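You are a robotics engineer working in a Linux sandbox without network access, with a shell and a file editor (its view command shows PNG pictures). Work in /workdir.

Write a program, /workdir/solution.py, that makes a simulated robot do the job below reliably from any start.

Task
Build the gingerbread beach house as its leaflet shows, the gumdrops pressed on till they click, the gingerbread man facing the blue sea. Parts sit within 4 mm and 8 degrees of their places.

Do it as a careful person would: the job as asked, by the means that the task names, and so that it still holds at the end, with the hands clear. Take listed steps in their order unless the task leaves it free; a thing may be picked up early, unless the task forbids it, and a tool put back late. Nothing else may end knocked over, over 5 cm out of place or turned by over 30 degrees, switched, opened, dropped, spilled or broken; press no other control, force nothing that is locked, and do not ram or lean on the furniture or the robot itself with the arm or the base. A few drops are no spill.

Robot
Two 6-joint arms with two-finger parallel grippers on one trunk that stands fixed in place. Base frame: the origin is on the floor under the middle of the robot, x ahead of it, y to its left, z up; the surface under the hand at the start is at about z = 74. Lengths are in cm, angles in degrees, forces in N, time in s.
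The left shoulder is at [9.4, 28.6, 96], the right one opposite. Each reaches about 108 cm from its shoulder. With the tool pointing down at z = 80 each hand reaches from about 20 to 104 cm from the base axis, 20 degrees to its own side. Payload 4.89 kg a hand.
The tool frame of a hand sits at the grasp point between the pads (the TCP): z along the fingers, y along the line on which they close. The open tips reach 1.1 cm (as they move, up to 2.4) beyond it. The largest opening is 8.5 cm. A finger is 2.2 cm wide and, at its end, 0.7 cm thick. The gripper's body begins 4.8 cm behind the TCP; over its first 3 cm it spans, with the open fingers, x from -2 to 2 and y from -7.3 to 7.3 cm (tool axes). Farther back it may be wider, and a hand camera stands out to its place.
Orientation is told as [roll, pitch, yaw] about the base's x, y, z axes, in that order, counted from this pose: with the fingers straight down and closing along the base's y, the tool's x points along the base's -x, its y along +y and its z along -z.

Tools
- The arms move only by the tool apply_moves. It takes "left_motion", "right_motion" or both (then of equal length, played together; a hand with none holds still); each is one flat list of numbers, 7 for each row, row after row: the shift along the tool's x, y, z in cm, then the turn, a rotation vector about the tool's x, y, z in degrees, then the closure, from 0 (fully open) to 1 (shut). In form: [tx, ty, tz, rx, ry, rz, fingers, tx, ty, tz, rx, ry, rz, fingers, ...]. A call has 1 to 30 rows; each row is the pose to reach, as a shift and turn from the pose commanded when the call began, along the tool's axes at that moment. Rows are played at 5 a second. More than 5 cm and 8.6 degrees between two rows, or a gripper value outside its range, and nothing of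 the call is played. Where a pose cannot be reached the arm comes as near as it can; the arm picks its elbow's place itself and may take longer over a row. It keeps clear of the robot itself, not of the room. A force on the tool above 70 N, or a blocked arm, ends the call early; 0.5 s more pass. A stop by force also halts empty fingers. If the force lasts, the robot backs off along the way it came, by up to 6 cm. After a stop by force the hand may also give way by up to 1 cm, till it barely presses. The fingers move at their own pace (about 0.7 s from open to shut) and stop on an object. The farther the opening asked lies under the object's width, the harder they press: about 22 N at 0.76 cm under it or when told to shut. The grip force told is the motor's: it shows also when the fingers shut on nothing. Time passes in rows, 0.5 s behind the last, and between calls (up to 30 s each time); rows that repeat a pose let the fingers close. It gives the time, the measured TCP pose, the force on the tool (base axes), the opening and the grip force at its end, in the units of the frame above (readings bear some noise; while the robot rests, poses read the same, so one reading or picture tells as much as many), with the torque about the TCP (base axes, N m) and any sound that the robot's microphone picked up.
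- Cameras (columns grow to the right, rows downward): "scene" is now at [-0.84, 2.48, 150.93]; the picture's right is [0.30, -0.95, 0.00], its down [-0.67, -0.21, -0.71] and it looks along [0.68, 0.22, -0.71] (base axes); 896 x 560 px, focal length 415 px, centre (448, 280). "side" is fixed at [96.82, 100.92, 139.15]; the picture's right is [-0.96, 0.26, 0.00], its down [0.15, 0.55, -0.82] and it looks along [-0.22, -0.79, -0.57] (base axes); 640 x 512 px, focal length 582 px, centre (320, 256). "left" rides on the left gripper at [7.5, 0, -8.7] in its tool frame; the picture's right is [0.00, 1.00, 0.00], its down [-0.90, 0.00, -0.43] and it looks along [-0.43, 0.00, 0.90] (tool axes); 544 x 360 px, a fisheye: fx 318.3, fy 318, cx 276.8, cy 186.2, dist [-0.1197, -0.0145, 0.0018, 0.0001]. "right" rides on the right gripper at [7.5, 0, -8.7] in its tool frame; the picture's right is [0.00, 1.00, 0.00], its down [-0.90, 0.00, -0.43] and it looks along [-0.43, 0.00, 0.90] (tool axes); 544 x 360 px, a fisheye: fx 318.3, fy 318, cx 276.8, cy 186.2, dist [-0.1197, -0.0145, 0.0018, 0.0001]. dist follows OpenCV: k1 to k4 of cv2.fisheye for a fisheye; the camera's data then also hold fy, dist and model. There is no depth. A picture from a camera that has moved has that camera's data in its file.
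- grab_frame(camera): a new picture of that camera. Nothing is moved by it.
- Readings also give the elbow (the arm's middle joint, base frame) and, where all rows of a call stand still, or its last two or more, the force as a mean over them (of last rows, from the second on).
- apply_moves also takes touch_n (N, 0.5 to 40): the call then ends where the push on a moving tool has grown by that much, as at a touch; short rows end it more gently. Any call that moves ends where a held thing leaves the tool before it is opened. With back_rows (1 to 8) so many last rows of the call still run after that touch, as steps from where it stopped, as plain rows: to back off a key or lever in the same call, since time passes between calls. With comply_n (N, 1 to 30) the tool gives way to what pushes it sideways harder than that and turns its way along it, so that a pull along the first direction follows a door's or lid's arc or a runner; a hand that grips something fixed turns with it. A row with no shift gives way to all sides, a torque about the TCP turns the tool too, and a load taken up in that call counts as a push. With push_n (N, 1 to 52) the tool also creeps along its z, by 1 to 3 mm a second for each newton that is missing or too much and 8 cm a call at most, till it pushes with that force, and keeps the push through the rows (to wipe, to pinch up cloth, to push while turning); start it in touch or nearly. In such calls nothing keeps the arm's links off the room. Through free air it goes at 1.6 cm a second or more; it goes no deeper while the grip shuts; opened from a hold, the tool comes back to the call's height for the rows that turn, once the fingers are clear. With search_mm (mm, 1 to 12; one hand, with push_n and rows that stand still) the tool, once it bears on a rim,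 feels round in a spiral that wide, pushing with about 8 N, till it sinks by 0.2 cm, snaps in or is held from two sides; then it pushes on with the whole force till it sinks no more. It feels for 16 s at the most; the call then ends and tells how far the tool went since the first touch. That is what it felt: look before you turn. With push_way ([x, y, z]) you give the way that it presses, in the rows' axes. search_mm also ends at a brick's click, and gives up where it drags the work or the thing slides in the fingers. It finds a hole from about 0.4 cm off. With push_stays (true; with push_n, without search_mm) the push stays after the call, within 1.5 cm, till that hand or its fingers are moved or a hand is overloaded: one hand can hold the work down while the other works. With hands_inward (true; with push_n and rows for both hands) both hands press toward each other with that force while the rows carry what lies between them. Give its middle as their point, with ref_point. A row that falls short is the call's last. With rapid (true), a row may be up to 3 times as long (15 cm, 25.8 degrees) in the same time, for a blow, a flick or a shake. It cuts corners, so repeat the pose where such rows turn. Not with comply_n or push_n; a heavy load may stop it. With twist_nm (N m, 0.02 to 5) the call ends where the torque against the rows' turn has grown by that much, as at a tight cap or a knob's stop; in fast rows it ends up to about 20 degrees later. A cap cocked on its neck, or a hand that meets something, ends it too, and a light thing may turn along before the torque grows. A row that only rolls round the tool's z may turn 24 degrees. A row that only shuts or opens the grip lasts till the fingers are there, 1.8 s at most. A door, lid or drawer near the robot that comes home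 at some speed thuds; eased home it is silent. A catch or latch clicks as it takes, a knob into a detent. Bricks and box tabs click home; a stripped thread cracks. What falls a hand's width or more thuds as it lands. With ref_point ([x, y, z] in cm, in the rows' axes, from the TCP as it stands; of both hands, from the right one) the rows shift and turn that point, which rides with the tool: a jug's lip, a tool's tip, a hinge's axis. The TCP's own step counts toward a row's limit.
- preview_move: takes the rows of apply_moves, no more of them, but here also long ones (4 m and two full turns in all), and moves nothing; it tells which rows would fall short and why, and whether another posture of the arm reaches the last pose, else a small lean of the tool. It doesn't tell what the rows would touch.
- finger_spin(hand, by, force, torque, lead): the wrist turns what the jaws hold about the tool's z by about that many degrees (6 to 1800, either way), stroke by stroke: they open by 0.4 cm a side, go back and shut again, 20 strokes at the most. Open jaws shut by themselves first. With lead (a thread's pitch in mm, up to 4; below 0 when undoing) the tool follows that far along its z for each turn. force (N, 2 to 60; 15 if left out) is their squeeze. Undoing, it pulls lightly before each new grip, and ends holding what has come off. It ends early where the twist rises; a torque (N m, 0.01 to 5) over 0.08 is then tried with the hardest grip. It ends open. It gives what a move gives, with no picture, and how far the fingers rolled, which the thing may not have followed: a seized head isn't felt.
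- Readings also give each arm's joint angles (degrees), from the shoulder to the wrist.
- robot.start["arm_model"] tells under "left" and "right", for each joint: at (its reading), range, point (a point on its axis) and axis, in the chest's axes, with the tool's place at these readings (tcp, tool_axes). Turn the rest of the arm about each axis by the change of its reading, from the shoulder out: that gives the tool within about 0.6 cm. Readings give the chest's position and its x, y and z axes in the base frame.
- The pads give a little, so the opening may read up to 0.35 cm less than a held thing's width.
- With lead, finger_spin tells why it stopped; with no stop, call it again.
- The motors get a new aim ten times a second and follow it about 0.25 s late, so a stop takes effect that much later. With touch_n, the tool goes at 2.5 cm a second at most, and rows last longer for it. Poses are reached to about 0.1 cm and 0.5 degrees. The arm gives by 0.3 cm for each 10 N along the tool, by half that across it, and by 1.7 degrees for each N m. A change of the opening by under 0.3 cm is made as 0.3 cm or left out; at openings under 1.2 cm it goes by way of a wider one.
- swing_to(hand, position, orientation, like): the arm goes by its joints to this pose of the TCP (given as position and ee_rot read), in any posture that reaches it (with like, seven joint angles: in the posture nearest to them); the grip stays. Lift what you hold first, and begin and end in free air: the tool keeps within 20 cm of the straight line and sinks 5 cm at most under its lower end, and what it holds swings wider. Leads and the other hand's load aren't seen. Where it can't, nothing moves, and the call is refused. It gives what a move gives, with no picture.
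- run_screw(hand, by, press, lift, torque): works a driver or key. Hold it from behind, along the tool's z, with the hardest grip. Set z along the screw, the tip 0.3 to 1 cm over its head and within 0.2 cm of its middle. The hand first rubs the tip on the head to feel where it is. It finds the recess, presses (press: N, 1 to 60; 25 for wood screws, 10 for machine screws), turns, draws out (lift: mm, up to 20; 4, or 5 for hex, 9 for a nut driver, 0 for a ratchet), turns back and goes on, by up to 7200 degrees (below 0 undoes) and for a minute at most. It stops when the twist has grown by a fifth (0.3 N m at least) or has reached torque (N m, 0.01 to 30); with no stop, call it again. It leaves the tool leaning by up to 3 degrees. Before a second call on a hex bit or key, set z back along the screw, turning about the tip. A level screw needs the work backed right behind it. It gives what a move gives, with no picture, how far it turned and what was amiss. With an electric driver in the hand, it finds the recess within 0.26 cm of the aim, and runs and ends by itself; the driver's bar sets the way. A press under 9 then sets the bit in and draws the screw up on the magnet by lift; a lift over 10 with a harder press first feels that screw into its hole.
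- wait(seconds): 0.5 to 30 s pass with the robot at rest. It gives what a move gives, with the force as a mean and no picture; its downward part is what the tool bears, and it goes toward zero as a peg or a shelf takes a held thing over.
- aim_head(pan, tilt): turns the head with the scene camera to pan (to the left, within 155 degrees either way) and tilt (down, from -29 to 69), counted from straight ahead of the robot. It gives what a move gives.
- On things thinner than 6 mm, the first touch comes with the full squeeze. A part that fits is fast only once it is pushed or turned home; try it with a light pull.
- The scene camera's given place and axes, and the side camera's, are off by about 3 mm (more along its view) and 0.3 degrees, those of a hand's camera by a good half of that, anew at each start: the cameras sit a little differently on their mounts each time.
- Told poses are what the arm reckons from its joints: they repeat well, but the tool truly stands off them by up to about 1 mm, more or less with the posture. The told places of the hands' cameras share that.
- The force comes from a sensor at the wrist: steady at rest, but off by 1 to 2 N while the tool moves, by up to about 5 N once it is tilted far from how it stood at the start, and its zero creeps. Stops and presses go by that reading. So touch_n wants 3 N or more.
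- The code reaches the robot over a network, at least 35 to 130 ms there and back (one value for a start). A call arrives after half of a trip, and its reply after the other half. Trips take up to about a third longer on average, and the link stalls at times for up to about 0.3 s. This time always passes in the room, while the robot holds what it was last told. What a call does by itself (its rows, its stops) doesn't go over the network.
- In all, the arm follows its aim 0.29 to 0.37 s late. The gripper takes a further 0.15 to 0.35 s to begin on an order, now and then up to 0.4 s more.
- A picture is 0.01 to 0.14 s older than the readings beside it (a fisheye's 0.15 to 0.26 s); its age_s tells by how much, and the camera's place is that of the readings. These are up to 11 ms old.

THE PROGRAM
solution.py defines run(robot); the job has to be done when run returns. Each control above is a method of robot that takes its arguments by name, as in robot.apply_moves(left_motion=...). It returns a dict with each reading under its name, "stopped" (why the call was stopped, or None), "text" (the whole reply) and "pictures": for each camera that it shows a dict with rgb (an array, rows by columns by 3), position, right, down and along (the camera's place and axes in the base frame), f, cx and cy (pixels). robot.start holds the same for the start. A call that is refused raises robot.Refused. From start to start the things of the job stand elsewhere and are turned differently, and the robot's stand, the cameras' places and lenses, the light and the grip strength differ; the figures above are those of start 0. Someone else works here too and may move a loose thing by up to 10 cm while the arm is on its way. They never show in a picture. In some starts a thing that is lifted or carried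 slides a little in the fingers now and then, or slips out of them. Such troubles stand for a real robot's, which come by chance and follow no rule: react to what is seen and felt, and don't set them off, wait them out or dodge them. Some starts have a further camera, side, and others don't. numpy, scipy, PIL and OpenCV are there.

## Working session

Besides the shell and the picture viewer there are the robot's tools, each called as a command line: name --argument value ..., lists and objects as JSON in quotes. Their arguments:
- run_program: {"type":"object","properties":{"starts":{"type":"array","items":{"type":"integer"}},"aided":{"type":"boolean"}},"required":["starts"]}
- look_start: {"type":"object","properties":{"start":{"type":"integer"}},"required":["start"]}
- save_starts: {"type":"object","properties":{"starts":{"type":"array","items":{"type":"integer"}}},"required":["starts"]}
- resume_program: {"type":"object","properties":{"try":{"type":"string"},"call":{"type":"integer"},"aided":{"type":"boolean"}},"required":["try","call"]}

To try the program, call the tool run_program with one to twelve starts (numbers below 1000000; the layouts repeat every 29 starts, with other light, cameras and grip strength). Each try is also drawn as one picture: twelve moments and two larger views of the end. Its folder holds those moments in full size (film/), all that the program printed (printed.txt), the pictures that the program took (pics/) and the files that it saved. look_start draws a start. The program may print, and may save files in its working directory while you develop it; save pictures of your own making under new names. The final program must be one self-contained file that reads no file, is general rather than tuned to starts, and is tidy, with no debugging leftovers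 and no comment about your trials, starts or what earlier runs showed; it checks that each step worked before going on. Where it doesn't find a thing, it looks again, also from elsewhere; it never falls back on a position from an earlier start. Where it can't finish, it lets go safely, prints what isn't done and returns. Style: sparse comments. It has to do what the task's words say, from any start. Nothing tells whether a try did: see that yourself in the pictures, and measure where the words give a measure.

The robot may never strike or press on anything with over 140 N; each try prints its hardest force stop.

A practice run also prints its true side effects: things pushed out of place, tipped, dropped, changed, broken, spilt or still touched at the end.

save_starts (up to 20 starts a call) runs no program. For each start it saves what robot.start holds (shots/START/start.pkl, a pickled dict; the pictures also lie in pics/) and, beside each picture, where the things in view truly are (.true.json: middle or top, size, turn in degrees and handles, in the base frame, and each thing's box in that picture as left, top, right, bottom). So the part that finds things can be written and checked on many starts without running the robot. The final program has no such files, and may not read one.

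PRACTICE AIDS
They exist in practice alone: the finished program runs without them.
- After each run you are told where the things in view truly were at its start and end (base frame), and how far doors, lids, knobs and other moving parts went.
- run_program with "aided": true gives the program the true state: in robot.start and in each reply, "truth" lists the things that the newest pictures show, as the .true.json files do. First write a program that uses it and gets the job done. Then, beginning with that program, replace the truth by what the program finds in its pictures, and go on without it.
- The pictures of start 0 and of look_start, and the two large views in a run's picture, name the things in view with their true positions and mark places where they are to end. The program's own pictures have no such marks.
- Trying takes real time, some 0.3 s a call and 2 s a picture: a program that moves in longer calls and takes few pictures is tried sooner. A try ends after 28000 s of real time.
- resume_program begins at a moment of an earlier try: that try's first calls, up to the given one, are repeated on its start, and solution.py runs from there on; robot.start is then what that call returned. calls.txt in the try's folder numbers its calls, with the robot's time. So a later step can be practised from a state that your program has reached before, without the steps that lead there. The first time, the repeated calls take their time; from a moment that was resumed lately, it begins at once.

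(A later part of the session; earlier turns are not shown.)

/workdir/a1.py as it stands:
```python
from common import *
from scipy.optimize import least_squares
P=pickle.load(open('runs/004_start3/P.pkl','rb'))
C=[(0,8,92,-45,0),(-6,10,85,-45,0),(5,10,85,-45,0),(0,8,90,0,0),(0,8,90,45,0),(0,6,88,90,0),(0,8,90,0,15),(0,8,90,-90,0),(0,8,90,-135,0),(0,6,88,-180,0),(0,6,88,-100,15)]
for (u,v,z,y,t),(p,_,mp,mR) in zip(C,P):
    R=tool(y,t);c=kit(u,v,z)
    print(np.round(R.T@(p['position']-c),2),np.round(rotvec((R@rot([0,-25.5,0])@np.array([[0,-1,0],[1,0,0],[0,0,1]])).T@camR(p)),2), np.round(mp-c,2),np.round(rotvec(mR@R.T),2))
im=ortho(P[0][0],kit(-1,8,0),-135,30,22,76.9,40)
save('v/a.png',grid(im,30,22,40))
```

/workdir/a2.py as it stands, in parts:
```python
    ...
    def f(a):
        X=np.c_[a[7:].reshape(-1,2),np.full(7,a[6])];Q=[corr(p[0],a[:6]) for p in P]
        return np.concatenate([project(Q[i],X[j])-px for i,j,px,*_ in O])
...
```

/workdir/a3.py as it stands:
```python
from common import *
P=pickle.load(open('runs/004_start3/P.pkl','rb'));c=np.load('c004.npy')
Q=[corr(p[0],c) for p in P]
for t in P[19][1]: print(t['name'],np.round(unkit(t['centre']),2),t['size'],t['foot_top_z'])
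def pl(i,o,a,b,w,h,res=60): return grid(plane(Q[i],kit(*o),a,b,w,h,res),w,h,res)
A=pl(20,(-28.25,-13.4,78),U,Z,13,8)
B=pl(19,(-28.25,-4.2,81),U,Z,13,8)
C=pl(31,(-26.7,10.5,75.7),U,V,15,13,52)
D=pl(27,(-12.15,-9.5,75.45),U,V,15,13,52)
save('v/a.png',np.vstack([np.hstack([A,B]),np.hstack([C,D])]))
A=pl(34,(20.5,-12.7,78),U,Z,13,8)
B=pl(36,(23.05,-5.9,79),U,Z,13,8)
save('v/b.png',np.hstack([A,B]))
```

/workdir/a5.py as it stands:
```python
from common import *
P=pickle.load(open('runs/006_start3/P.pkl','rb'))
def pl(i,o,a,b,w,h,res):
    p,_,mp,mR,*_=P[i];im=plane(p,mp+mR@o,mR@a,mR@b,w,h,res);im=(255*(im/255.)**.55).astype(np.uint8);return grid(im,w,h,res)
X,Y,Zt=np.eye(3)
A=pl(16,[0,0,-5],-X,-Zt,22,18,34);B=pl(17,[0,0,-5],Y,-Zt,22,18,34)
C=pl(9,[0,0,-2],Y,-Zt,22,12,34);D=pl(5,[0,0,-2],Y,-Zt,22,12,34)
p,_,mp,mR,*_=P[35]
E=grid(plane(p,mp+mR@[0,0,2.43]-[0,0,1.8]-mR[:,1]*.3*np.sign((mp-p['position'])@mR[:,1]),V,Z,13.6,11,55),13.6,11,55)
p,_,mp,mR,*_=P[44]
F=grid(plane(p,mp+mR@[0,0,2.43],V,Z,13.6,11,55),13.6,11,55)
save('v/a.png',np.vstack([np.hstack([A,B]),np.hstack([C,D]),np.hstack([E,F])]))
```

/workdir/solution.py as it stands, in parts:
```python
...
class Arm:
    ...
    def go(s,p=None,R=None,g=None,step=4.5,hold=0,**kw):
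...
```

```bash
mkdir -p /workdir/src /workdir/exp && cd /workdir && cp c004.npy exp/ && mv a1.py a2.py a3.py a4.py a5.py exp/ && cat > src/00_geom.py <<'EOF'
"""Builds the gingerbread beach house with the left arm, guided by that hand's camera."""
import itertools

import cv2
import numpy as np
from scipy import ndimage
from scipy.spatial.transform import Rotation

# ---------------------------------------------------------------- geometry (cm, degrees, 4x4 poses)

UP = np.array([0.0, 0.0, 1.0])
DOWNWARD = np.diag([-1.0, 1.0, -1.0, 1.0])


def frame(at=(0, 0, 0), yaw=0.0, pitch=0.0, roll=0.0):
    pose = np.eye(4)
    pose[:3, :3] = Rotation.from_euler("xyz", [roll, pitch, yaw], degrees=True).as_matrix()
    pose[:3, 3] = at
    return pose


def twist(vector):
    """The pose of a shift (cm) followed by a rotation vector (radians)."""
    pose = np.eye(4)
    pose[:3, :3] = Rotation.from_rotvec(vector[3:6]).as_matrix()
    pose[:3, 3] = vector[:3]
    return pose


def inverse(pose):
    return np.linalg.inv(pose)


def apply(pose, points):
    return np.asarray(points) @ pose[:3, :3].T + pose[:3, 3]


def shifted(pose, by):
    pose = pose.copy()
    pose[:3, 3] += by
    return pose


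def unit(vectors):
    return vectors / np.maximum(np.linalg.norm(vectors, axis=-1, keepdims=True), 1e-9)


def rotation_vector(pose):
    return Rotation.from_matrix(pose[:3, :3]).as_rotvec(degrees=True)


def difference(a, b):
    """Distance and angle between two poses."""
    step = inverse(a) @ b
    return np.linalg.norm(step[:3, 3]), np.linalg.norm(rotation_vector(step))


def heading(pose):
    return np.degrees(np.arctan2(pose[1, 0], pose[0, 0]))


def leaning(pose):
    """Angle between the pose's z axis and the vertical line."""
    return np.degrees(np.arccos(min(abs(pose[2, 2]), 1.0)))


def tool(at, yaw, tilt=0.0):
    """A tool pose whose fingers point down, leaning by tilt toward the direction yaw."""
    return frame(at, yaw, -tilt) @ DOWNWARD


EOF
cat > src/10_models.py <<'EOF'
# ---------------------------------------------------------------- the kit


class Prism:
    """A solid between two rings of corners."""

    def __init__(self, first, second, colour):
        self.rings = np.array([first, second], float)
        self.colour = colour
        a, b = self.rings
        cap = unit(np.cross(a, np.roll(a, -1, 0)).sum(0))
        if cap @ (b - a).mean(0) < 0:
            self.rings, cap = self.rings[:, ::-1], -cap
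        a, b = self.rings
        self.cap = cap
        self.sides = unit(np.cross(np.roll(a, -1, 0) - a, b - a))

    def surface(self, spacing):
        a, b = (along_outline(ring, self.rings[0], spacing) for ring in self.rings)
        levels = np.linspace(0, 1, int(np.linalg.norm(b[0] - a[0]) / spacing) + 2)
        points = [a + (b - a) * level for level in levels]
        across = unit(a[1] - a[0])
        axes = np.array([across, np.cross(self.cap, across)])
        for ring in self.rings:
            flat = (ring - ring.mean(0)) @ axes.T
            grid = itertools.product(*(np.arange(lo, hi, spacing) for lo, hi in zip(flat.min(0), flat.max(0))))
            inside = [p for p in grid if cv2.pointPolygonTest(flat.astype(np.float32), p, True) > 0.1]
            points.append(np.reshape(inside, (-1, 2)) @ axes + ring.mean(0))
        return np.concatenate(points)


def along_outline(ring, gauge, spacing):
    counts = np.ceil(np.linalg.norm(np.roll(gauge, -1, 0) - gauge, axis=1) / spacing).astype(int)
    return np.concatenate([np.linspace(p, q, n, endpoint=False) for p, q, n in zip(ring, np.roll(ring, -1, 0), counts)])


def circle(radius, at=(0, 0), corners=20):
    angles = np.linspace(0, 2 * np.pi, corners, endpoint=False)
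    return np.c_[np.cos(angles), np.sin(angles)] * radius + at


def rectangle(length, width, at=(0, 0)):
    return np.array([[1, 1], [-1, 1], [-1, -1], [1, -1]]) * [length / 2, width / 2] + at


def upright(outline, bottom, top, colour, taper=1.0):
    return Prism(np.insert(outline, 2, bottom, 1), np.insert(outline * taper, 2, top, 1), colour)


def cookie(half, colour):
    """A flat cookie in the x-z plane, from the right half of its outline."""
    half = np.array(half, float)
    outline = np.concatenate([half, (half[half[:, 0] > 0] * [-1, 1])[::-1]])
    return Prism(np.insert(outline, 1, -0.3, 1), np.insert(outline, 1, 0.3, 1), colour)


class Kind:
    """A sort of part: its solids, its symmetry about z (0: round) and how it is gripped.

    widths maps the gripping directions to the width there (None: any direction); the pads
    cover the heights band; squeeze is how far under the width the fingers are sent.
    """

    def __init__(self, name, solids, symmetry, widths, band, squeeze):
        self.name, self.solids, self.symmetry = name, solids, symmetry
        self.widths, self.band, self.squeeze = widths, band, squeeze
        self.cloud = np.concatenate([solid.surface(0.4) for solid in solids])


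def leaves():
    blade = np.array([[0.6, 0.0], [1.9, -0.7], [3.3, 0.0], [1.9, 0.7]])
    return [upright(blade @ frame(yaw=60 * i)[:2, :2].T, 0, 0.45, "green") for i in range(6)]


def gumdrop(colour):
    solids = [upright(circle(0.88), 0, 1.0, colour), upright(circle(0.88), 1.0, 1.7, colour, 0.65)]
    return Kind(colour + " gumdrop", solids, 0, {None: 1.75}, (0.3, 1.3), 0.4)


STILT = Kind("stilt", [upright(circle(0.7), 0, 4.5, "candy"), upright(circle(0.275), 4.5, 6.0, "white")],
             0, {None: 1.4}, (2.3, 4.5), 0.7)
DECK = Kind("deck", [upright(rectangle(14, 11.6), 0, 0.7, "brown"), upright(rectangle(2.8, 1.4), 0.7, 2.2, "dark")],
            2, {0: 1.4, 180: 1.4, 90: 2.8, 270: 2.8}, (0.9, 2.2), 0.8)
RED_DROP, GREEN_DROP = gumdrop("red"), gumdrop("green")
GABLE = Kind("gable", [cookie([(1.5, -0.9), (1.6, -0.6), (1.6, 0), (4.6, 0), (4.6, 4.6), (5.8, 5.45), (5.5, 5.65),
                               (5.05, 5.06), (3.55, 6.11), (3.55, 2.5), (2.85, 2.5), (2.85, 6.6), (0, 8.6)], "brown")],
             2, {0: 0.6, 180: 0.6}, (5.8, 8.2), 0.45)
WALL = Kind("wall", [cookie([(2.45, 0), (2.45, 2.5), (3.15, 2.5), (3.15, 0), (4.2, 0), (4.2, 5.5)], "brown")],
            2, {0: 0.6, 180: 0.6}, (3.4, 5.5), 0.45)
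ROOF = Kind("roof", [upright(rectangle(8.8, 5.9), 0, 0.5, "brown"), upright(circle(0.8), 0.5, 1.9, "yellow")],
            2, {None: 1.6}, (0.7, 1.9), 0.6)
RIDGE = Kind("ridge", [Prism(np.insert(circle(0.45), 0, -4.4, 1), np.insert(circle(0.45), 0, 4.4, 1), "mint")],
             2, {0: 0.9, 180: 0.9}, (-0.25, 0.45), 0.5)
TRUNK = Kind("palm trunk", [upright(circle(0.6), 0, 12.5, "bark"), upright(circle(0.275), 12.5, 13.4, "white")],
             0, {None: 1.2}, (8.8, 12.5), 0.6)
PALM = Kind("palm top", leaves() + [upright(circle(0.85), 0, 1.5, "dark")], 6, {None: 1.7}, (0.65, 1.5), 0.42)
MAN = Kind("gingerbread man", [cookie([(0.8, -0.9), (0.9, 0), (1.5, 0), (1.0, 2.4), (2.2, 3.0), (2.0, 3.6), (0.6, 3.7),
                                       (1.0, 4.6), (0.6, 5.4), (0, 5.6)], "brown")],
           1, {0: 0.6, 180: 0.6}, (3.2, 5.4), 0.45)
SURFBOARD = Kind("surfboard", [cookie([(0.8, -0.9), (0.8, 0), (1.3, 2.5), (1.1, 4.6), (0, 6.6)], "blue")],
                 2, {0: 0.6, 180: 0.6}, (3.8, 6.2), 0.45)

# The board's frame: under the middle of the house, on the sand; the sea lies toward -y.
CORNERS = [(-5.7, 4.5), (-5.7, -4.5), (5.7, 4.5), (5.7, -4.5)]
PALM_HOLE, MAN_SLOT, SURF_SLOT = (12.6, 2.6), (13.4, -4.4), (9.6, -6.8)
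FLOOR, APEX, PITCH = 3.7, 12.3, 35.0


def roof_place(side):
    return frame((0, 0, APEX), 90 * side) @ frame(roll=PITCH) @ frame((0, -3.2, 0))


# The leaflet's steps: the part, its place on the board, and how deep it slides in.
STEPS = (
    [(STILT, frame((*at, -1.5)), 1.5) for at in CORNERS]
    + [(DECK, frame((0, 0, FLOOR - 0.7)), 1.5)]
    + [(RED_DROP if at[1] < 0 else GREEN_DROP, frame((*at, FLOOR)), 0.8) for at in CORNERS]
    + [(GABLE, frame((0, y, FLOOR)), 0.9) for y in (2.8, -2.8)]
    + [(WALL, frame((x, 0, FLOOR), 90), 6.6) for x in (-3.2, 3.2)]
    + [(ROOF, roof_place(side), 0.8) for side in (-1, 1)]
    + [(RIDGE, frame((0, 0, APEX + 0.45), 90), 0.5)]
    + [(TRUNK, frame((*PALM_HOLE, -1.5)), 1.5), (PALM, frame((*PALM_HOLE, 11.0), 30), 0.9)]
    + [(MAN, frame((*MAN_SLOT, 0)), 0.9), (SURFBOARD, frame((*SURF_SLOT, 0)), 0.9)]
)
BOARD_CLOUD = upright(rectangle(24.8, 16.8, (3.6, -0.8)), -1.5, 0, "sand").surface(0.5)


EOF
cat > src/20_motion.py <<'EOF'
# ---------------------------------------------------------------- arm and gripper

SHOULDER = np.array([6.0, 42.0, 96.0])
REACH = 81.2
FULL_OPENING = 8.5


def posture(pose):
    """The left arm's stretch from shoulder to wrist, its swivel and its last joint's angle."""
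    x, z = pose[:3, 0], pose[:3, 2]
    wrist = pose[:3, 3] - 24.21 * z - SHOULDER
    swivel = np.arctan2(wrist[1], wrist[0]) + np.arcsin(13.39 / max(np.hypot(*wrist[:2]), 14.0))
    c, s = np.cos(swivel), np.sin(swivel)
    link = unit(np.array([-z[2] * c, -z[2] * s, z[0] * c + z[1] * s]))
    rest = wrist - 9.97 * link
    roll = np.arctan2(link @ pose[:3, 1], -link @ x)
    return np.hypot(rest[0] * c + rest[1] * s, rest[2]), np.degrees(swivel), -np.degrees(roll)


def reachable(pose, margin=0.0):
    stretch, _, roll = posture(pose)
    return 30 < stretch < REACH - margin and abs(roll) < 168


def within_reach(pose):
    inward = unit((SHOULDER - pose[:3, 3]) * [1, 1, 0])
    while posture(pose)[0] > REACH:
        pose = shifted(pose, 0.25 * inward)
    return pose


def tool_angles(pose):
    """Yaw, pitch and roll, with the yaw unwound the way the last joint has to go."""
    roll, pitch, yaw = Rotation.from_matrix((pose @ DOWNWARD)[:3, :3]).as_euler("xyz", degrees=True)
    _, swivel, joint = posture(pose)
    return np.array([yaw + 360 * round((swivel + joint - yaw) / 360), pitch, roll])


def between(a, b, step):
    start, end = tool_angles(a), tool_angles(b)
    way = b[:3, 3] - a[:3, 3]
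    count = int(max(np.linalg.norm(way) / step, np.linalg.norm(end - start) / 7.0)) + 1
    return [frame(a[:3, 3] + way * t, *(start + (end - start) * t)) @ DOWNWARD for t in np.arange(1, count + 1) / count]


def tip_depth(opening):
    """How far the fingertips stand beyond the TCP."""
    return np.sqrt(5.75 ** 2 - (opening / 2 - 0.57) ** 2) - 3.3


def gripper_boxes(opening):
    """Boxes round the hand as (x, |y|, z) bounds in the tool frame; the first two are the fingers."""
    tip, gap = tip_depth(opening), opening / 2
    return np.array([
        [(-1.1, gap, tip - 0.6), (1.1, gap + 0.7, tip)],
        [(-1.1, gap, tip - 3.75), (1.1, gap + 1.25, tip - 0.6)],
        [(-1.45, gap, tip - 4.8), (1.45, gap + 2.4, tip - 3.75)],
        [(-1.45, gap, tip - 6.0), (1.45, gap + 3.5, tip - 4.8)],
        [(-1.95, -1, tip - 7.4), (1.95, min(gap + 5.0, 7.7), tip - 6.0)],
        [(-1.95, -1, -10.4), (1.95, min(6.5 + gap / 2, 7.7), tip - 7.4)],
        [(-5.8, -1, -15.0), (3.9, 4.0, -8.2)],
        [(3.9, -1, -12.5), (10.2, 3.0, -7.8)],
        [(-6.5, -1, -31.0), (6.5, 6.5, -15.0)],
    ])


def clearance(pose, opening, cloud):
    """The least distance between the hand and the points; negative where they reach into it."""
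    local = (cloud - pose[:3, 3]) @ pose[:3, :3]
    local[:, 1] = abs(local[:, 1])
    local = local[(local[:, 1] < 10) & (abs(local[:, 0] - 2) < 11) & (local[:, 2] < 5)]
    if not len(local):
        return 2.5
    boxes = gripper_boxes(opening)
    outside = np.maximum(boxes[:, None, 0] - local, local - boxes[:, None, 1])
    distance = np.linalg.norm(np.maximum(outside, 0), axis=2) + np.minimum(outside.max(2), 0)
    return min(distance.min(), 2.5)


def height_over(pose, opening, level):
    """How far the fingertips, and the rest of the hand, stay over a level."""
    boxes = gripper_boxes(opening)
    boxes[:, 0, 1] = -boxes[:, 1, 1]
    lowest = np.minimum(boxes[:, 0] * pose[2, :3], boxes[:, 1] * pose[2, :3]).sum(1) + pose[2, 3] - level
    return lowest[:2].min(), lowest[2:].min()


class Hand:
    """Moves one tool through absolute poses and keeps its newest readings."""

    def __init__(self, robot, side):
        self.robot, self.side = robot, side
        self.opening = robot.start[side + "_grip_width"]
        self.read(robot.start)

    def read(self, reply):
        side = self.side
        roll, pitch, yaw = reply[side + "_ee_rot"]
        self.reply = reply
        self.pose = frame(reply[side + "_position"], yaw, pitch, roll) @ DOWNWARD
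        self.force = np.array(reply.get(side + "_mean force", reply[side + "_force"]))
        self.width = reply[side + "_grip_width"]
        self.stopped = reply["stopped"]

    def play(self, poses, **options):
        closure = float(np.clip(1 - self.opening / FULL_OPENING, 0, 1))
        rows = []
        for pose in poses:
            step = inverse(self.pose) @ pose
            rows += [*map(float, step[:3, 3]), *map(float, rotation_vector(step)), closure]
        self.read(self.robot.apply_moves(**{self.side + "_motion": rows}, **options))

    def follow(self, poses, **options):
        for first in range(0, len(poses), 30):
            self.play(poses[first:first + 30], **options)
            if self.stopped:
                return False
        return True

    def move(self, goal, step=4.5, rest=0, **options):
        return self.follow(between(self.pose, goal, step) + [goal] * rest, **options)

    def grip(self, opening, rows=3):
        self.opening = opening
        self.play([self.pose] * rows)


EOF
cat > build.py <<'EOF'
import sys,glob
# usage: build.py [extra files...]; 'upto=NN' limits the modules
upto=99;extra=[];out='solution.py'
for a in sys.argv[1:]:
    if a.startswith('upto='): upto=int(a[5:])
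    elif a.startswith('out='): out=a[4:]
    else: extra.append(a)
fs=[f for f in sorted(glob.glob('src/[0-9]*.py')) if int(f[4:6])<=upto]
open(out,'w').write((''.join(open(f).read() for f in fs+extra)).rstrip()+'\n')
EOF
python3 build.py out=sol.py && python3 -c "
import time;t=time.time()
from sol import *
print(time.time()-t,[(k.name,len(k.cloud)) for k in (STILT,DECK,GABLE,PALM,ROOF)],len(BOARD_CLOUD))
print(posture(tool((68,9.8,78.14),-45)),'exp swivel -16.3 q6 -28.5')
print(posture(tool((48.5,39,102),0)),'exp 14.3,-14.3')
print(tip_depth(8.5),tip_depth(1.2))
for s in (-1,1): print(np.round(roof_place(s),2))
print(tool_angles(tool((80,20,80),-170,30)),tool_angles(tool((80,20,80),160,-30)))
"
```

```text
0.565232515335083 [('stilt', 376), ('deck', 2434), ('gable', 1142), ('palm top', 490), ('roof', 928)] 4074
(np.float64(58.940891443412326), np.float64(-16.39560445127566), np.float64(-28.604395548724344)) exp swivel -16.3 q6 -28.5
(np.float64(42.91258778680077), np.float64(14.27945116854553), np.float64(-14.27945116854553)) exp 14.3,-14.3
1.1181557238286661 2.4499217385978396
[[ 0.    0.82 -0.57 -2.62]
 [-1.    0.   -0.   -0.  ]
 [ 0.    0.57  0.82 10.46]
 [ 0.    0.    0.    1.  ]]
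[[ 0.   -0.82  0.57  2.62]
 [ 1.    0.   -0.   -0.  ]
 [ 0.    0.57  0.82 10.46]
 [ 0.    0.    0.    1.  ]]
[-170.  -30.    0.] [160.  30.   0.]
```

```bash
cd /workdir && cat > exp/log.py <<'EOF'
import time
LOG=open('log.txt','w')
def log(*a):
    LOG.write(' '.join(str(np.round(x,2).tolist()) if isinstance(x,(np.ndarray,np.floating,float)) else str(x) for x in a)+'\n');LOG.flush()
def kit(u,v,z):
    k=np.sqrt(.5);return np.array([80-k*u+k*v,25-k*u-k*v,z])
EOF
cat > exp/survey.py <<'EOF'
MOUNT=frame((7.5,0,-8.7));MOUNT[:3,:3]=np.array([[0,1,0],[-.9026,0,-.4305],[-.4305,0,.9026]]).T
def view(point,yaw,distance,tilt=0):
    while True:
        T=tool((0,0,0),yaw,tilt);C=T@MOUNT
        T=shifted(T,point-C[:3,3]-distance*C[:3,2])
        if reachable(T,.5): return T
        if abs(yaw)>90 or tilt>20: return within_reach(T)
        tilt+=2
def run(robot):
    L=Hand(robot,'left');Q=Hand(robot,'right')
    Q.move(tool((40,-40,110),0))
    L.move(tool((40,55,110),0),rest=2)
    robot.grab_frame(camera='scene')
    y=7.07 if abs([t for t in robot.start['truth'] if 'trunk' in t['name']][0]['centre'][1]-3)>2 else 0
    def at(p,yaw,d,tilt=0):
        T=view(p+[0,y,0],yaw,d,tilt);L.move(T,rest=2);log(T[:3,3],L.pose[:3,3],L.stopped);robot.grab_frame(camera='left')
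    for u in (-28,-14,0,14,28): at(kit(u,-8,75),-45,30)
    for u in (28,14,0,-14,-28): at(kit(u,9,75),-45,30)
    for u,v in ((-26,-8),(-8,8),(0,-8),(14,8),(24,-8),(30,8)): at(kit(u,v,75),30,30)
    for u,v in ((30,-8),(24,8),(10,-8),(-10,-8)): at(kit(u,v,75),-135,30)
    c=kit(-2,8.6,76.6)
    for yaw,d,t in ((-150,24,-10),(-100,23,0),(-45,22,-15),(-45,27,10),(10,23,0),(60,23,-10),(110,24,0)): at(c,yaw,d,t)
EOF
python3 build.py exp/log.py exp/survey.py
```

```text
(no output)
```

run_program --starts '[116,117,118,119,120,121,122,123,124,125,126,127]' --aided true

```text
start 116: the program ran to its end; ended at 69 s after 57 calls; force stops 0; side effects: none; picture: runs/008_start116/film.png
truly, at the start (base frame, cm): candy stilt middle [59.9, 22.8, 77.9], turned -135.0 degrees; candy stilt middle [56.5, 19.4, 77.9], turned -135.0 degrees; candy stilt middle [53.1, 16.1, 77.9], turned -135.0 degrees; candy stilt middle [49.7, 12.7, 77.9], turned -135.0 degrees; gingerbread deck middle [106.4, 33.7, 76.0], turned 125.0 degrees; gingerbread gable middle [100.5, 44.5, 79.8], turned -135.0 degrees; gingerbread wall middle [94.0, 51.0, 77.6], turned -135.0 degrees; gingerbread roof middle [81.9, 40.3, 75.8], turned -135.0 degrees; gingerbread gable middle [97.2, 47.7, 79.8], turned -135.0 degrees; gingerbread wall middle [90.7, 54.2, 77.6], turned -135.0 degrees; gingerbread roof middle [75.4, 33.8, 75.8], turned -135.0 degrees; ridge candy middle [87.1, 45.5, 76.2], turned -135.0 degrees; palm trunk middle [61.3, 3.0, 81.6], turned -135.0 degrees; palm top middle [74.0, 8.3, 75.6], turned -54.0 degrees; cookie surfboard middle [62.6, 15.9, 78.6], turned -135.0 degrees; gingerbread man middle [56.4, 9.8, 78.3], turned -135.0 degrees
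truly, at the end (base frame, cm): candy stilt middle [59.9, 22.8, 77.9], turned -135.0 degrees; candy stilt middle [56.5, 19.4, 77.9], turned -135.0 degrees; candy stilt middle [53.1, 16.1, 77.9], turned -135.0 degrees; candy stilt middle [49.7, 12.7, 77.9], turned -135.0 degrees; gingerbread deck middle [106.4, 33.7, 76.0], turned 125.0 degrees; gingerbread gable middle [100.5, 44.5, 79.8], turned -135.0 degrees; gingerbread wall middle [94.0, 51.0, 77.6], turned -135.0 degrees; gingerbread roof middle [81.9, 40.3, 75.8], turned -135.0 degrees; gingerbread gable middle [97.2, 47.7, 79.8], turned -135.0 degrees; gingerbread wall middle [90.7, 54.2, 77.6], turned -135.0 degrees; gingerbread roof middle [75.4, 33.8, 75.8], turned -135.0 degrees; ridge candy middle [87.1, 45.5, 76.2], turned -135.0 degrees; palm trunk middle [61.3, 3.0, 81.6], turned -135.0 degrees; palm top middle [74.0, 8.3, 75.6], turned -54.0 degrees; cookie surfboard middle [62.6, 15.9, 78.6], turned -135.0 degrees; gingerbread man middle [56.4, 9.8, 78.3], turned -135.0 degrees

start 117: the program ran to its end; ended at 71 s after 57 calls; force stops 0; side effects: none; picture: runs/008_start117/film.png
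truly, at the start (base frame, cm): candy stilt middle [59.9, 22.8, 77.9], turned -135.0 degrees; candy stilt middle [56.5, 19.4, 77.9], turned -135.0 degrees; candy stilt middle [53.1, 16.1, 77.9], turned -135.0 degrees; candy stilt middle [49.7, 12.7, 77.9], turned -135.0 degrees; gingerbread deck middle [106.3, 36.5, 76.0], turned -135.0 degrees; gingerbread gable middle [100.5, 44.5, 79.8], turned -135.0 degrees; gingerbread wall middle [94.0, 51.0, 77.6], turned -135.0 degrees; gingerbread roof middle [81.9, 40.3, 75.8], turned -135.0 degrees; gingerbread gable middle [97.2, 47.7, 79.8], turned -135.0 degrees; gingerbread wall middle [90.7, 54.2, 77.6], turned -135.0 degrees; gingerbread roof middle [70.8, 35.7, 75.8], turned 46.0 degrees; ridge candy middle [87.1, 45.5, 76.2], turned -135.0 degrees; palm trunk middle [61.3, 3.0, 81.6], turned -135.0 degrees; palm top middle [64.6, 8.6, 75.6], turned -64.0 degrees; cookie surfboard middle [62.6, 15.9, 78.6], turned -135.0 degrees; gingerbread man middle [56.4, 9.8, 78.3], turned -135.0 degrees
truly, at the end (base frame, cm): candy stilt middle [59.9, 22.8, 77.9], turned -135.0 degrees; candy stilt middle [56.5, 19.4, 77.9], turned -135.0 degrees; candy stilt middle [53.1, 16.1, 77.9], turned -135.0 degrees; candy stilt middle [49.7, 12.7, 77.9], turned -135.0 degrees; gingerbread deck middle [106.3, 36.5, 76.0], turned -135.0 degrees; gingerbread gable middle [100.5, 44.5, 79.8], turned -135.0 degrees; gingerbread wall middle [94.0, 51.0, 77.6], turned -135.0 degrees; gingerbread roof middle [81.9, 40.3, 75.8], turned -135.0 degrees; gingerbread gable middle [97.2, 47.7, 79.8], turned -135.0 degrees; gingerbread wall middle [90.7, 54.2, 77.6], turned -135.0 degrees; gingerbread roof middle [70.8, 35.7, 75.8],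 turned 46.0 degrees; ridge candy middle [87.1, 45.5, 76.2], turned -135.0 degrees; palm trunk middle [61.3, 3.0, 81.6], turned -135.0 degrees; palm top middle [64.6, 8.6, 75.6], turned -64.0 degrees; cookie surfboard middle [62.6, 15.9, 78.6], turned -135.0 degrees; gingerbread man middle [56.4, 9.8, 78.3], turned -135.0 degrees

start 118: the program ran to its end; ended at 75 s after 57 calls; force stops 0; side effects: none; picture: runs/008_start118/film.png
truly, at the start (base frame, cm): candy stilt middle [59.9, 22.8, 77.9], turned -135.0 degrees; candy stilt middle [56.5, 19.4, 77.9], turned -135.0 degrees; candy stilt middle [53.1, 16.1, 77.9], turned -135.0 degrees; candy stilt middle [49.7, 12.7, 77.9], turned -135.0 degrees; gingerbread deck middle [106.4, 34.2, 76.0], turned -49.0 degrees; gingerbread gable middle [100.5, 44.5, 79.8], turned -135.0 degrees; gingerbread wall middle [94.0, 51.0, 77.6], turned -135.0 degrees; gingerbread roof middle [83.3, 39.3, 75.8], turned -24.0 degrees; gingerbread gable middle [97.2, 47.7, 79.8], turned -135.0 degrees; gingerbread wall middle [90.7, 54.2, 77.6], turned -135.0 degrees; gingerbread roof middle [75.4, 33.8, 75.8], turned -135.0 degrees; ridge candy middle [87.1, 45.5, 76.2], turned -135.0 degrees; palm trunk middle [61.3, 3.0, 81.6], turned -135.0 degrees; palm top middle [69.1, -3.7, 75.6], turned 58.0 degrees; cookie surfboard middle [62.6, 15.9, 78.6], turned -135.0 degrees; gingerbread man middle [56.4, 9.8, 78.3], turned -135.0 degrees
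truly, at the end (base frame, cm): candy stilt middle [59.9, 22.8, 77.9], turned -135.0 degrees; candy stilt middle [56.5, 19.4, 77.9], turned -135.0 degrees; candy stilt middle [53.1, 16.1, 77.9], turned -135.0 degrees; candy stilt middle [49.7, 12.7, 77.9], turned -135.0 degrees; gingerbread deck middle [106.4, 34.2, 76.0], turned -49.0 degrees; gingerbread gable middle [100.5, 44.5, 79.8], turned -135.0 degrees; gingerbread wall middle [94.0, 51.0, 77.6], turned -135.0 degrees; gingerbread roof middle [83.3, 39.3, 75.8], turned -24.0 degrees; gingerbread gable middle [97.2, 47.7, 79.8], turned -135.0 degrees; gingerbread wall middle [90.7, 54.2, 77.6], turned -135.0 degrees; gingerbread roof middle [75.4, 33.8, 75.8], turned -135.0 degrees; ridge candy middle [87.1, 45.5, 76.2], turned -135.0 degrees; palm trunk middle [61.3, 3.0, 81.6], turned -135.0 degrees; palm top middle [69.1, -3.7, 75.6], turned 58.0 degrees; cookie surfboard middle [62.6, 15.9, 78.6], turned -135.0 degrees; gingerbread man middle [56.4, 9.8, 78.3], turned -135.0 degrees

start 119: the program ran to its end; ended at 71 s after 57 calls; force stops 0; side effects: none; picture: runs/008_start119/film.png
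truly, at the start (base frame, cm): candy stilt middle [59.9, 22.8, 77.9], turned -135.0 degrees; candy stilt middle [56.5, 19.4, 77.9], turned -135.0 degrees; candy stilt middle [53.1, 16.1, 77.9], turned -135.0 degrees; candy stilt middle [49.7, 12.7, 77.9], turned -135.0 degrees; gingerbread deck middle [106.3, 36.5, 76.0], turned -135.0 degrees; gingerbread gable middle [100.5, 44.5, 79.8], turned -135.0 degrees; gingerbread wall middle [94.0, 51.0, 77.6], turned -135.0 degrees; gingerbread roof middle [81.9, 40.3, 75.8], turned -135.0 degrees; gingerbread gable middle [97.2, 47.7, 79.8], turned -135.0 degrees; gingerbread wall middle [90.7, 54.2, 77.6], turned -135.0 degrees; gingerbread roof middle [75.4, 33.8, 75.8], turned -135.0 degrees; ridge candy middle [87.1, 45.5, 76.2], turned -135.0 degrees; palm trunk middle [61.3, 3.0, 81.6], turned -135.0 degrees; palm top middle [68.0, 9.8, 75.6], turned -135.0 degrees; cookie surfboard middle [62.6, 15.9, 78.6], turned -135.0 degrees; gingerbread man middle [56.4, 9.8, 78.3], turned -135.0 degrees
truly, at the end (base frame, cm): candy stilt middle [59.9, 22.8, 77.9], turned -135.0 degrees; candy stilt middle [56.5, 19.4, 77.9], turned -135.0 degrees; candy stilt middle [53.1, 16.1, 77.9], turned -135.0 degrees; candy stilt middle [49.7, 12.7, 77.9], turned -135.0 degrees; gingerbread deck middle [106.3, 36.5, 76.0], turned -135.0 degrees; gingerbread gable middle [100.5, 44.5, 79.8], turned -135.0 degrees; gingerbread wall middle [94.0, 51.0, 77.6], turned -135.0 degrees; gingerbread roof middle [81.9, 40.3, 75.8], turned -135.0 degrees; gingerbread gable middle [97.2, 47.7, 79.8], turned -135.0 degrees; gingerbread wall middle [90.7, 54.2, 77.6], turned -135.0 degrees; gingerbread roof middle [75.4, 33.8, 75.8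], turned -135.0 degrees; ridge candy middle [87.1, 45.5, 76.2], turned -135.0 degrees; palm trunk middle [61.3, 3.0, 81.6], turned -135.0 degrees; palm top middle [68.0, 9.8, 75.6], turned -135.0 degrees; cookie surfboard middle [62.6, 15.9, 78.6], turned -135.0 degrees; gingerbread man middle [56.4, 9.8, 78.3], turned -135.0 degrees

start 120: the program ran to its end; ended at 70 s after 57 calls; force stops 0; side effects: none; picture: runs/008_start120/film.png
truly, at the start (base frame, cm): candy stilt middle [59.9, 22.8, 77.9], turned -135.0 degrees; candy stilt middle [56.5, 19.4, 77.9], turned -135.0 degrees; candy stilt middle [53.1, 16.1, 77.9], turned -135.0 degrees; candy stilt middle [49.7, 12.7, 77.9], turned -135.0 degrees; gingerbread deck middle [109.4, 34.6, 76.0], turned 24.0 degrees; gingerbread gable middle [100.5, 44.5, 79.8], turned -135.0 degrees; gingerbread wall middle [94.0, 51.0, 77.6], turned -135.0 degrees; gingerbread roof middle [77.2, 44.7, 75.8], turned -38.0 degrees; gingerbread gable middle [97.2, 47.7, 79.8], turned -135.0 degrees; gingerbread wall middle [90.7, 54.2, 77.6], turned -135.0 degrees; gingerbread roof middle [75.4, 33.8, 75.8], turned -135.0 degrees; ridge candy middle [87.1, 45.5, 76.2], turned -135.0 degrees; palm trunk middle [61.3, 3.0, 81.6], turned -135.0 degrees; palm top middle [75.2, 3.1, 75.6], turned 95.0 degrees; cookie surfboard middle [62.6, 15.9, 78.6], turned -135.0 degrees; gingerbread man middle [56.4, 9.8, 78.3], turned -135.0 degrees
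truly, at the end (base frame, cm): candy stilt middle [59.9, 22.8, 77.9], turned -135.0 degrees; candy stilt middle [56.5, 19.4, 77.9], turned -135.0 degrees; candy stilt middle [53.1, 16.1, 77.9], turned -135.0 degrees; candy stilt middle [49.7, 12.7, 77.9], turned -135.0 degrees; gingerbread deck middle [109.4, 34.6, 76.0], turned 24.0 degrees; gingerbread gable middle [100.5, 44.5, 79.8], turned -135.0 degrees; gingerbread wall middle [94.0, 51.0, 77.6], turned -135.0 degrees; gingerbread roof middle [77.2, 44.7, 75.8], turned -38.0 degrees; gingerbread gable middle [97.2, 47.7, 79.8], turned -135.0 degrees; gingerbread wall middle [90.7, 54.2, 77.6], turned -135.0 degrees; gingerbread roof middle [75.4, 33.8, 75.8], turned -135.0 degrees; ridge candy middle [87.1, 45.5, 76.2], turned -135.0 degrees; palm trunk middle [61.3, 3.0, 81.6], turned -135.0 degrees; palm top middle [75.2, 3.1, 75.6], turned 95.0 degrees; cookie surfboard middle [62.6, 15.9, 78.6], turned -135.0 degrees; gingerbread man middle [56.4, 9.8, 78.3], turned -135.0 degrees

start 121: the program ran to its end; ended at 69 s after 57 calls; force stops 0; side effects: none; picture: runs/008_start121/film.png
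truly, at the start (base frame, cm): candy stilt middle [59.9, 22.8, 77.9], turned -135.0 degrees; candy stilt middle [56.5, 19.4, 77.9], turned -135.0 degrees; candy stilt middle [53.1, 16.1, 77.9], turned -135.0 degrees; candy stilt middle [49.7, 12.7, 77.9], turned -135.0 degrees; gingerbread deck middle [106.1, 32.8, 76.0], turned 147.0 degrees; gingerbread gable middle [100.5, 44.5, 79.8], turned -135.0 degrees; gingerbread wall middle [94.0, 51.0, 77.6], turned -135.0 degrees; gingerbread roof middle [81.9, 41.3, 75.8], turned -144.0 degrees; gingerbread gable middle [97.2, 47.7, 79.8], turned -135.0 degrees; gingerbread wall middle [90.7, 54.2, 77.6], turned -135.0 degrees; gingerbread roof middle [69.2, 28.4, 75.8], turned 173.0 degrees; ridge candy middle [87.1, 45.5, 76.2], turned -135.0 degrees; palm trunk middle [61.3, 3.0, 81.6], turned -135.0 degrees; palm top middle [67.0, -3.7, 75.6], turned 64.0 degrees; cookie surfboard middle [62.6, 15.9, 78.6], turned -135.0 degrees; gingerbread man middle [56.4, 9.8, 78.3], turned -135.0 degrees
truly, at the end (base frame, cm): candy stilt middle [59.9, 22.8, 77.9], turned -135.0 degrees; candy stilt middle [56.5, 19.4, 77.9], turned -135.0 degrees; candy stilt middle [53.1, 16.1, 77.9], turned -135.0 degrees; candy stilt middle [49.7, 12.7, 77.9], turned -135.0 degrees; gingerbread deck middle [106.1, 32.8, 76.0], turned 147.0 degrees; gingerbread gable middle [100.5, 44.5, 79.8], turned -135.0 degrees; gingerbread wall middle [94.0, 51.0, 77.6], turned -135.0 degrees; gingerbread roof middle [81.9, 41.3, 75.8], turned -144.0 degrees; gingerbread gable middle [97.2, 47.7, 79.8], turned -135.0 degrees; gingerbread wall middle [90.7, 54.2, 77.6], turned -135.0 degrees; gingerbread roof middle [69.2, 28.4, 75.8], turned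 173.0 degrees; ridge candy middle [87.1, 45.5, 76.2], turned -135.0 degrees; palm trunk middle [61.3, 3.0, 81.6], turned -135.0 degrees; palm top middle [67.0, -3.7, 75.6], turned 64.0 degrees; cookie surfboard middle [62.6, 15.9, 78.6], turned -135.0 degrees; gingerbread man middle [56.4, 9.8, 78.3], turned -135.0 degrees

start 122: the program ran to its end; ended at 70 s after 57 calls; force stops 0; side effects: none; picture: runs/008_start122/film.png
truly, at the start (base frame, cm): candy stilt middle [59.9, 29.9, 77.9], turned -135.0 degrees; candy stilt middle [56.5, 26.5, 77.9], turned -135.0 degrees; candy stilt middle [53.1, 23.1, 77.9], turned -135.0 degrees; candy stilt middle [49.7, 19.7, 77.9], turned -135.0 degrees; gingerbread deck middle [106.3, 43.6, 76.0], turned -135.0 degrees; gingerbread gable middle [100.5, 51.5, 79.8], turned -135.0 degrees; gingerbread wall middle [94.0, 58.1, 77.6], turned -135.0 degrees; gingerbread roof middle [81.9, 47.4, 75.8], turned -135.0 degrees; gingerbread gable middle [97.2, 54.8, 79.8], turned -135.0 degrees; gingerbread wall middle [90.7, 61.3, 77.6], turned -135.0 degrees; gingerbread roof middle [71.0, 45.3, 75.8], turned -45.0 degrees; ridge candy middle [87.1, 52.6, 76.2], turned -135.0 degrees; palm trunk middle [61.3, 10.1, 81.6], turned -135.0 degrees; palm top middle [69.4, 10.0, 75.6], turned 149.0 degrees; cookie surfboard middle [62.6, 23.0, 78.6], turned -135.0 degrees; gingerbread man middle [56.4, 16.8, 78.3], turned -135.0 degrees
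truly, at the end (base frame, cm): candy stilt middle [59.9, 29.9, 77.9], turned -135.0 degrees; candy stilt middle [56.5, 26.5, 77.9], turned -135.0 degrees; candy stilt middle [53.1, 23.1, 77.9], turned -135.0 degrees; candy stilt middle [49.7, 19.7, 77.9], turned -135.0 degrees; gingerbread deck middle [106.3, 43.6, 76.0], turned -135.0 degrees; gingerbread gable middle [100.5, 51.5, 79.8], turned -135.0 degrees; gingerbread wall middle [94.0, 58.1, 77.6], turned -135.0 degrees; gingerbread roof middle [81.9, 47.4, 75.8], turned -135.0 degrees; gingerbread gable middle [97.2, 54.8, 79.8], turned -135.0 degrees; gingerbread wall middle [90.7, 61.3, 77.6], turned -135.0 degrees; gingerbread roof middle [71.0, 45.3, 75.8], turned -45.0 degrees; ridge candy middle [87.1, 52.6, 76.2], turned -135.0 degrees; palm trunk middle [61.3, 10.1, 81.6], turned -135.0 degrees; palm top middle [69.4, 10.0, 75.6], turned 149.0 degrees; cookie surfboard middle [62.6, 23.0, 78.6], turned -135.0 degrees; gingerbread man middle [56.4, 16.8, 78.3], turned -135.0 degrees

start 123: the program ran to its end; ended at 70 s after 57 calls; force stops 0; side effects: none; picture: runs/008_start123/film.png
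truly, at the start (base frame, cm): candy stilt middle [59.9, 22.8, 77.9], turned -135.0 degrees; candy stilt middle [56.5, 19.4, 77.9], turned -135.0 degrees; candy stilt middle [53.1, 16.1, 77.9], turned -135.0 degrees; candy stilt middle [49.7, 12.7, 77.9], turned -135.0 degrees; gingerbread deck middle [106.3, 36.5, 76.0], turned -135.0 degrees; gingerbread gable middle [100.5, 44.5, 79.8], turned -135.0 degrees; gingerbread wall middle [94.0, 51.0, 77.6], turned -135.0 degrees; gingerbread roof middle [81.9, 40.3, 75.8], turned -135.0 degrees; gingerbread gable middle [97.2, 47.7, 79.8], turned -135.0 degrees; gingerbread wall middle [90.7, 54.2, 77.6], turned -135.0 degrees; gingerbread roof middle [75.4, 33.8, 75.8], turned -135.0 degrees; ridge candy middle [87.1, 45.5, 76.2], turned -135.0 degrees; palm trunk middle [61.3, 3.0, 81.6], turned -135.0 degrees; palm top middle [68.0, 9.8, 75.6], turned -135.0 degrees; cookie surfboard middle [62.6, 15.9, 78.6], turned -135.0 degrees; gingerbread man middle [56.4, 9.8, 78.3], turned -135.0 degrees
truly, at the end (base frame, cm): candy stilt middle [59.9, 22.8, 77.9], turned -135.0 degrees; candy stilt middle [56.5, 19.4, 77.9], turned -135.0 degrees; candy stilt middle [53.1, 16.1, 77.9], turned -135.0 degrees; candy stilt middle [49.7, 12.7, 77.9], turned -135.0 degrees; gingerbread deck middle [106.3, 36.5, 76.0], turned -135.0 degrees; gingerbread gable middle [100.5, 44.5, 79.8], turned -135.0 degrees; gingerbread wall middle [94.0, 51.0, 77.6], turned -135.0 degrees; gingerbread roof middle [81.9, 40.3, 75.8], turned -135.0 degrees; gingerbread gable middle [97.2, 47.7, 79.8], turned -135.0 degrees; gingerbread wall middle [90.7, 54.2, 77.6], turned -135.0 degrees; gingerbread roof middle [75.4, 33.8, 75.8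], turned -135.0 degrees; ridge candy middle [87.1, 45.5, 76.2], turned -135.0 degrees; palm trunk middle [61.3, 3.0, 81.6], turned -135.0 degrees; palm top middle [68.0, 9.8, 75.6], turned -135.0 degrees; cookie surfboard middle [62.6, 15.9, 78.6], turned -135.0 degrees; gingerbread man middle [56.4, 9.8, 78.3], turned -135.0 degrees

start 124: the program ran to its end; ended at 70 s after 57 calls; force stops 0; side effects: none; picture: runs/008_start124/film.png
truly, at the start (base frame, cm): candy stilt middle [59.9, 22.8, 77.9], turned -135.0 degrees; candy stilt middle [56.5, 19.4, 77.9], turned -135.0 degrees; candy stilt middle [53.1, 16.1, 77.9], turned -135.0 degrees; candy stilt middle [49.7, 12.7, 77.9], turned -135.0 degrees; gingerbread deck middle [108.3, 34.5, 76.0], turned 74.0 degrees; gingerbread gable middle [100.5, 44.5, 79.8], turned -135.0 degrees; gingerbread wall middle [94.0, 51.0, 77.6], turned -135.0 degrees; gingerbread roof middle [81.9, 40.3, 75.8], turned -135.0 degrees; gingerbread gable middle [97.2, 47.7, 79.8], turned -135.0 degrees; gingerbread wall middle [90.7, 54.2, 77.6], turned -135.0 degrees; gingerbread roof middle [73.2, 30.1, 75.8], turned 122.0 degrees; ridge candy middle [87.1, 45.5, 76.2], turned -135.0 degrees; palm trunk middle [61.3, 3.0, 81.6], turned -135.0 degrees; palm top middle [66.8, -0.8, 75.6], turned 7.0 degrees; cookie surfboard middle [62.6, 15.9, 78.6], turned -135.0 degrees; gingerbread man middle [56.4, 9.8, 78.3], turned -135.0 degrees
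truly, at the end (base frame, cm): candy stilt middle [59.9, 22.8, 77.9], turned -135.0 degrees; candy stilt middle [56.5, 19.4, 77.9], turned -135.0 degrees; candy stilt middle [53.1, 16.1, 77.9], turned -135.0 degrees; candy stilt middle [49.7, 12.7, 77.9], turned -135.0 degrees; gingerbread deck middle [108.3, 34.5, 76.0], turned 74.0 degrees; gingerbread gable middle [100.5, 44.5, 79.8], turned -135.0 degrees; gingerbread wall middle [94.0, 51.0, 77.6], turned -135.0 degrees; gingerbread roof middle [81.9, 40.3, 75.8], turned -135.0 degrees; gingerbread gable middle [97.2, 47.7, 79.8], turned -135.0 degrees; gingerbread wall middle [90.7, 54.2, 77.6], turned -135.0 degrees; gingerbread roof middle [73.2, 30.1, 75.8], turned 122.0 degrees; ridge candy middle [87.1, 45.5, 76.2], turned -135.0 degrees; palm trunk middle [61.3, 3.0, 81.6], turned -135.0 degrees; palm top middle [66.8, -0.8, 75.6], turned 7.0 degrees; cookie surfboard middle [62.6, 15.9, 78.6], turned -135.0 degrees; gingerbread man middle [56.4, 9.8, 78.3], turned -135.0 degrees

start 125: the program ran to its end; ended at 70 s after 57 calls; force stops 0; side effects: none; picture: runs/008_start125/film.png
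truly, at the start (base frame, cm): candy stilt middle [59.9, 22.8, 77.9], turned -135.0 degrees; candy stilt middle [56.5, 19.4, 77.9], turned -135.0 degrees; candy stilt middle [53.1, 16.1, 77.9], turned -135.0 degrees; candy stilt middle [49.7, 12.7, 77.9], turned -135.0 degrees; gingerbread deck middle [106.3, 36.5, 76.0], turned -135.0 degrees; gingerbread gable middle [100.5, 44.5, 79.8], turned -135.0 degrees; gingerbread wall middle [94.0, 51.0, 77.6], turned -135.0 degrees; gingerbread roof middle [83.3, 40.3, 75.8], turned 32.0 degrees; gingerbread gable middle [97.2, 47.7, 79.8], turned -135.0 degrees; gingerbread wall middle [90.7, 54.2, 77.6], turned -135.0 degrees; gingerbread roof middle [75.4, 33.8, 75.8], turned -135.0 degrees; ridge candy middle [87.1, 45.5, 76.2], turned -135.0 degrees; palm trunk middle [61.3, 3.0, 81.6], turned -135.0 degrees; palm top middle [67.2, 0.9, 75.6], turned 58.0 degrees; cookie surfboard middle [62.6, 15.9, 78.6], turned -135.0 degrees; gingerbread man middle [56.4, 9.8, 78.3], turned -135.0 degrees
truly, at the end (base frame, cm): candy stilt middle [59.9, 22.8, 77.9], turned -135.0 degrees; candy stilt middle [56.5, 19.4, 77.9], turned -135.0 degrees; candy stilt middle [53.1, 16.1, 77.9], turned -135.0 degrees; candy stilt middle [49.7, 12.7, 77.9], turned -135.0 degrees; gingerbread deck middle [106.3, 36.5, 76.0], turned -135.0 degrees; gingerbread gable middle [100.5, 44.5, 79.8], turned -135.0 degrees; gingerbread wall middle [94.0, 51.0, 77.6], turned -135.0 degrees; gingerbread roof middle [83.3, 40.3, 75.8], turned 32.0 degrees; gingerbread gable middle [97.2, 47.7, 79.8], turned -135.0 degrees; gingerbread wall middle [90.7, 54.2, 77.6], turned -135.0 degrees; gingerbread roof middle [75.4, 33.8, 75.8], turned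 -135.0 degrees; ridge candy middle [87.1, 45.5, 76.2], turned -135.0 degrees; palm trunk middle [61.3, 3.0, 81.6], turned -135.0 degrees; palm top middle [67.2, 0.9, 75.6], turned 58.0 degrees; cookie surfboard middle [62.6, 15.9, 78.6], turned -135.0 degrees; gingerbread man middle [56.4, 9.8, 78.3], turned -135.0 degrees

start 126: the program ran to its end; ended at 71 s after 57 calls; force stops 0; side effects: none; picture: runs/008_start126/film.png
truly, at the start (base frame, cm): candy stilt middle [59.9, 22.8, 77.9], turned -135.0 degrees; candy stilt middle [56.5, 19.4, 77.9], turned -135.0 degrees; candy stilt middle [53.1, 16.1, 77.9], turned -135.0 degrees; candy stilt middle [49.7, 12.7, 77.9], turned -135.0 degrees; gingerbread deck middle [106.3, 36.5, 76.0], turned -135.0 degrees; gingerbread gable middle [100.5, 44.5, 79.8], turned -135.0 degrees; gingerbread wall middle [94.0, 51.0, 77.6], turned -135.0 degrees; gingerbread roof middle [81.2, 42.9, 75.8], turned -117.0 degrees; gingerbread gable middle [97.2, 47.7, 79.8], turned -135.0 degrees; gingerbread wall middle [90.7, 54.2, 77.6], turned -135.0 degrees; gingerbread roof middle [66.8, 29.4, 75.8], turned 90.0 degrees; ridge candy middle [87.1, 45.5, 76.2], turned -135.0 degrees; palm trunk middle [61.3, 3.0, 81.6], turned -135.0 degrees; palm top middle [66.3, 10.0, 75.6], turned 146.0 degrees; cookie surfboard middle [62.6, 15.9, 78.6], turned -135.0 degrees; gingerbread man middle [56.4, 9.8, 78.3], turned -135.0 degrees
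truly, at the end (base frame, cm): candy stilt middle [59.9, 22.8, 77.9], turned -135.0 degrees; candy stilt middle [56.5, 19.4, 77.9], turned -135.0 degrees; candy stilt middle [53.1, 16.1, 77.9], turned -135.0 degrees; candy stilt middle [49.7, 12.7, 77.9], turned -135.0 degrees; gingerbread deck middle [106.3, 36.5, 76.0], turned -135.0 degrees; gingerbread gable middle [100.5, 44.5, 79.8], turned -135.0 degrees; gingerbread wall middle [94.0, 51.0, 77.6], turned -135.0 degrees; gingerbread roof middle [81.2, 42.9, 75.8], turned -117.0 degrees; gingerbread gable middle [97.2, 47.7, 79.8], turned -135.0 degrees; gingerbread wall middle [90.7, 54.2, 77.6], turned -135.0 degrees; gingerbread roof middle [66.8, 29.4, 75.8], turned 90.0 degrees; ridge candy middle [87.1, 45.5, 76.2], turned -135.0 degrees; palm trunk middle [61.3, 3.0, 81.6], turned -135.0 degrees; palm top middle [66.3, 10.0, 75.6], turned 146.0 degrees; cookie surfboard middle [62.6, 15.9, 78.6], turned -135.0 degrees; gingerbread man middle [56.4, 9.8, 78.3], turned -135.0 degrees

start 127: the program ran to its end; ended at 74 s after 57 calls; force stops 0; side effects: none; picture: runs/008_start127/film.png
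truly, at the start (base frame, cm): candy stilt middle [59.9, 22.8, 77.9], turned -135.0 degrees; candy stilt middle [56.5, 19.4, 77.9], turned -135.0 degrees; candy stilt middle [53.1, 16.1, 77.9], turned -135.0 degrees; candy stilt middle [49.7, 12.7, 77.9], turned -135.0 degrees; gingerbread deck middle [108.7, 39.1, 76.0], turned -52.0 degrees; gingerbread gable middle [100.5, 44.5, 79.8], turned -135.0 degrees; gingerbread wall middle [94.0, 51.0, 77.6], turned -135.0 degrees; gingerbread roof middle [81.9, 40.3, 75.8], turned -135.0 degrees; gingerbread gable middle [97.2, 47.7, 79.8], turned -135.0 degrees; gingerbread wall middle [90.7, 54.2, 77.6], turned -135.0 degrees; gingerbread roof middle [71.6, 37.0, 75.8], turned -114.0 degrees; ridge candy middle [87.1, 45.5, 76.2], turned -135.0 degrees; palm trunk middle [61.3, 3.0, 81.6], turned -135.0 degrees; palm top middle [71.3, 8.3, 75.6], turned -14.0 degrees; cookie surfboard middle [62.6, 15.9, 78.6], turned -135.0 degrees; gingerbread man middle [56.4, 9.8, 78.3], turned -135.0 degrees
truly, at the end (base frame, cm): candy stilt middle [59.9, 22.8, 77.9], turned -135.0 degrees; candy stilt middle [56.5, 19.4, 77.9], turned -135.0 degrees; candy stilt middle [53.1, 16.1, 77.9], turned -135.0 degrees; candy stilt middle [49.7, 12.7, 77.9], turned -135.0 degrees; gingerbread deck middle [108.7, 39.1, 76.0], turned -52.0 degrees; gingerbread gable middle [100.5, 44.5, 79.8], turned -135.0 degrees; gingerbread wall middle [94.0, 51.0, 77.6], turned -135.0 degrees; gingerbread roof middle [81.9, 40.3, 75.8], turned -135.0 degrees; gingerbread gable middle [97.2, 47.7, 79.8], turned -135.0 degrees; gingerbread wall middle [90.7, 54.2, 77.6], turned -135.0 degrees; gingerbread roof middle [71.6, 37.0, 75.8],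 turned -114.0 degrees; ridge candy middle [87.1, 45.5, 76.2], turned -135.0 degrees; palm trunk middle [61.3, 3.0, 81.6], turned -135.0 degrees; palm top middle [71.3, 8.3, 75.6], turned -14.0 degrees; cookie surfboard middle [62.6, 15.9, 78.6], turned -135.0 degrees; gingerbread man middle [56.4, 9.8, 78.3], turned -135.0 degrees
```

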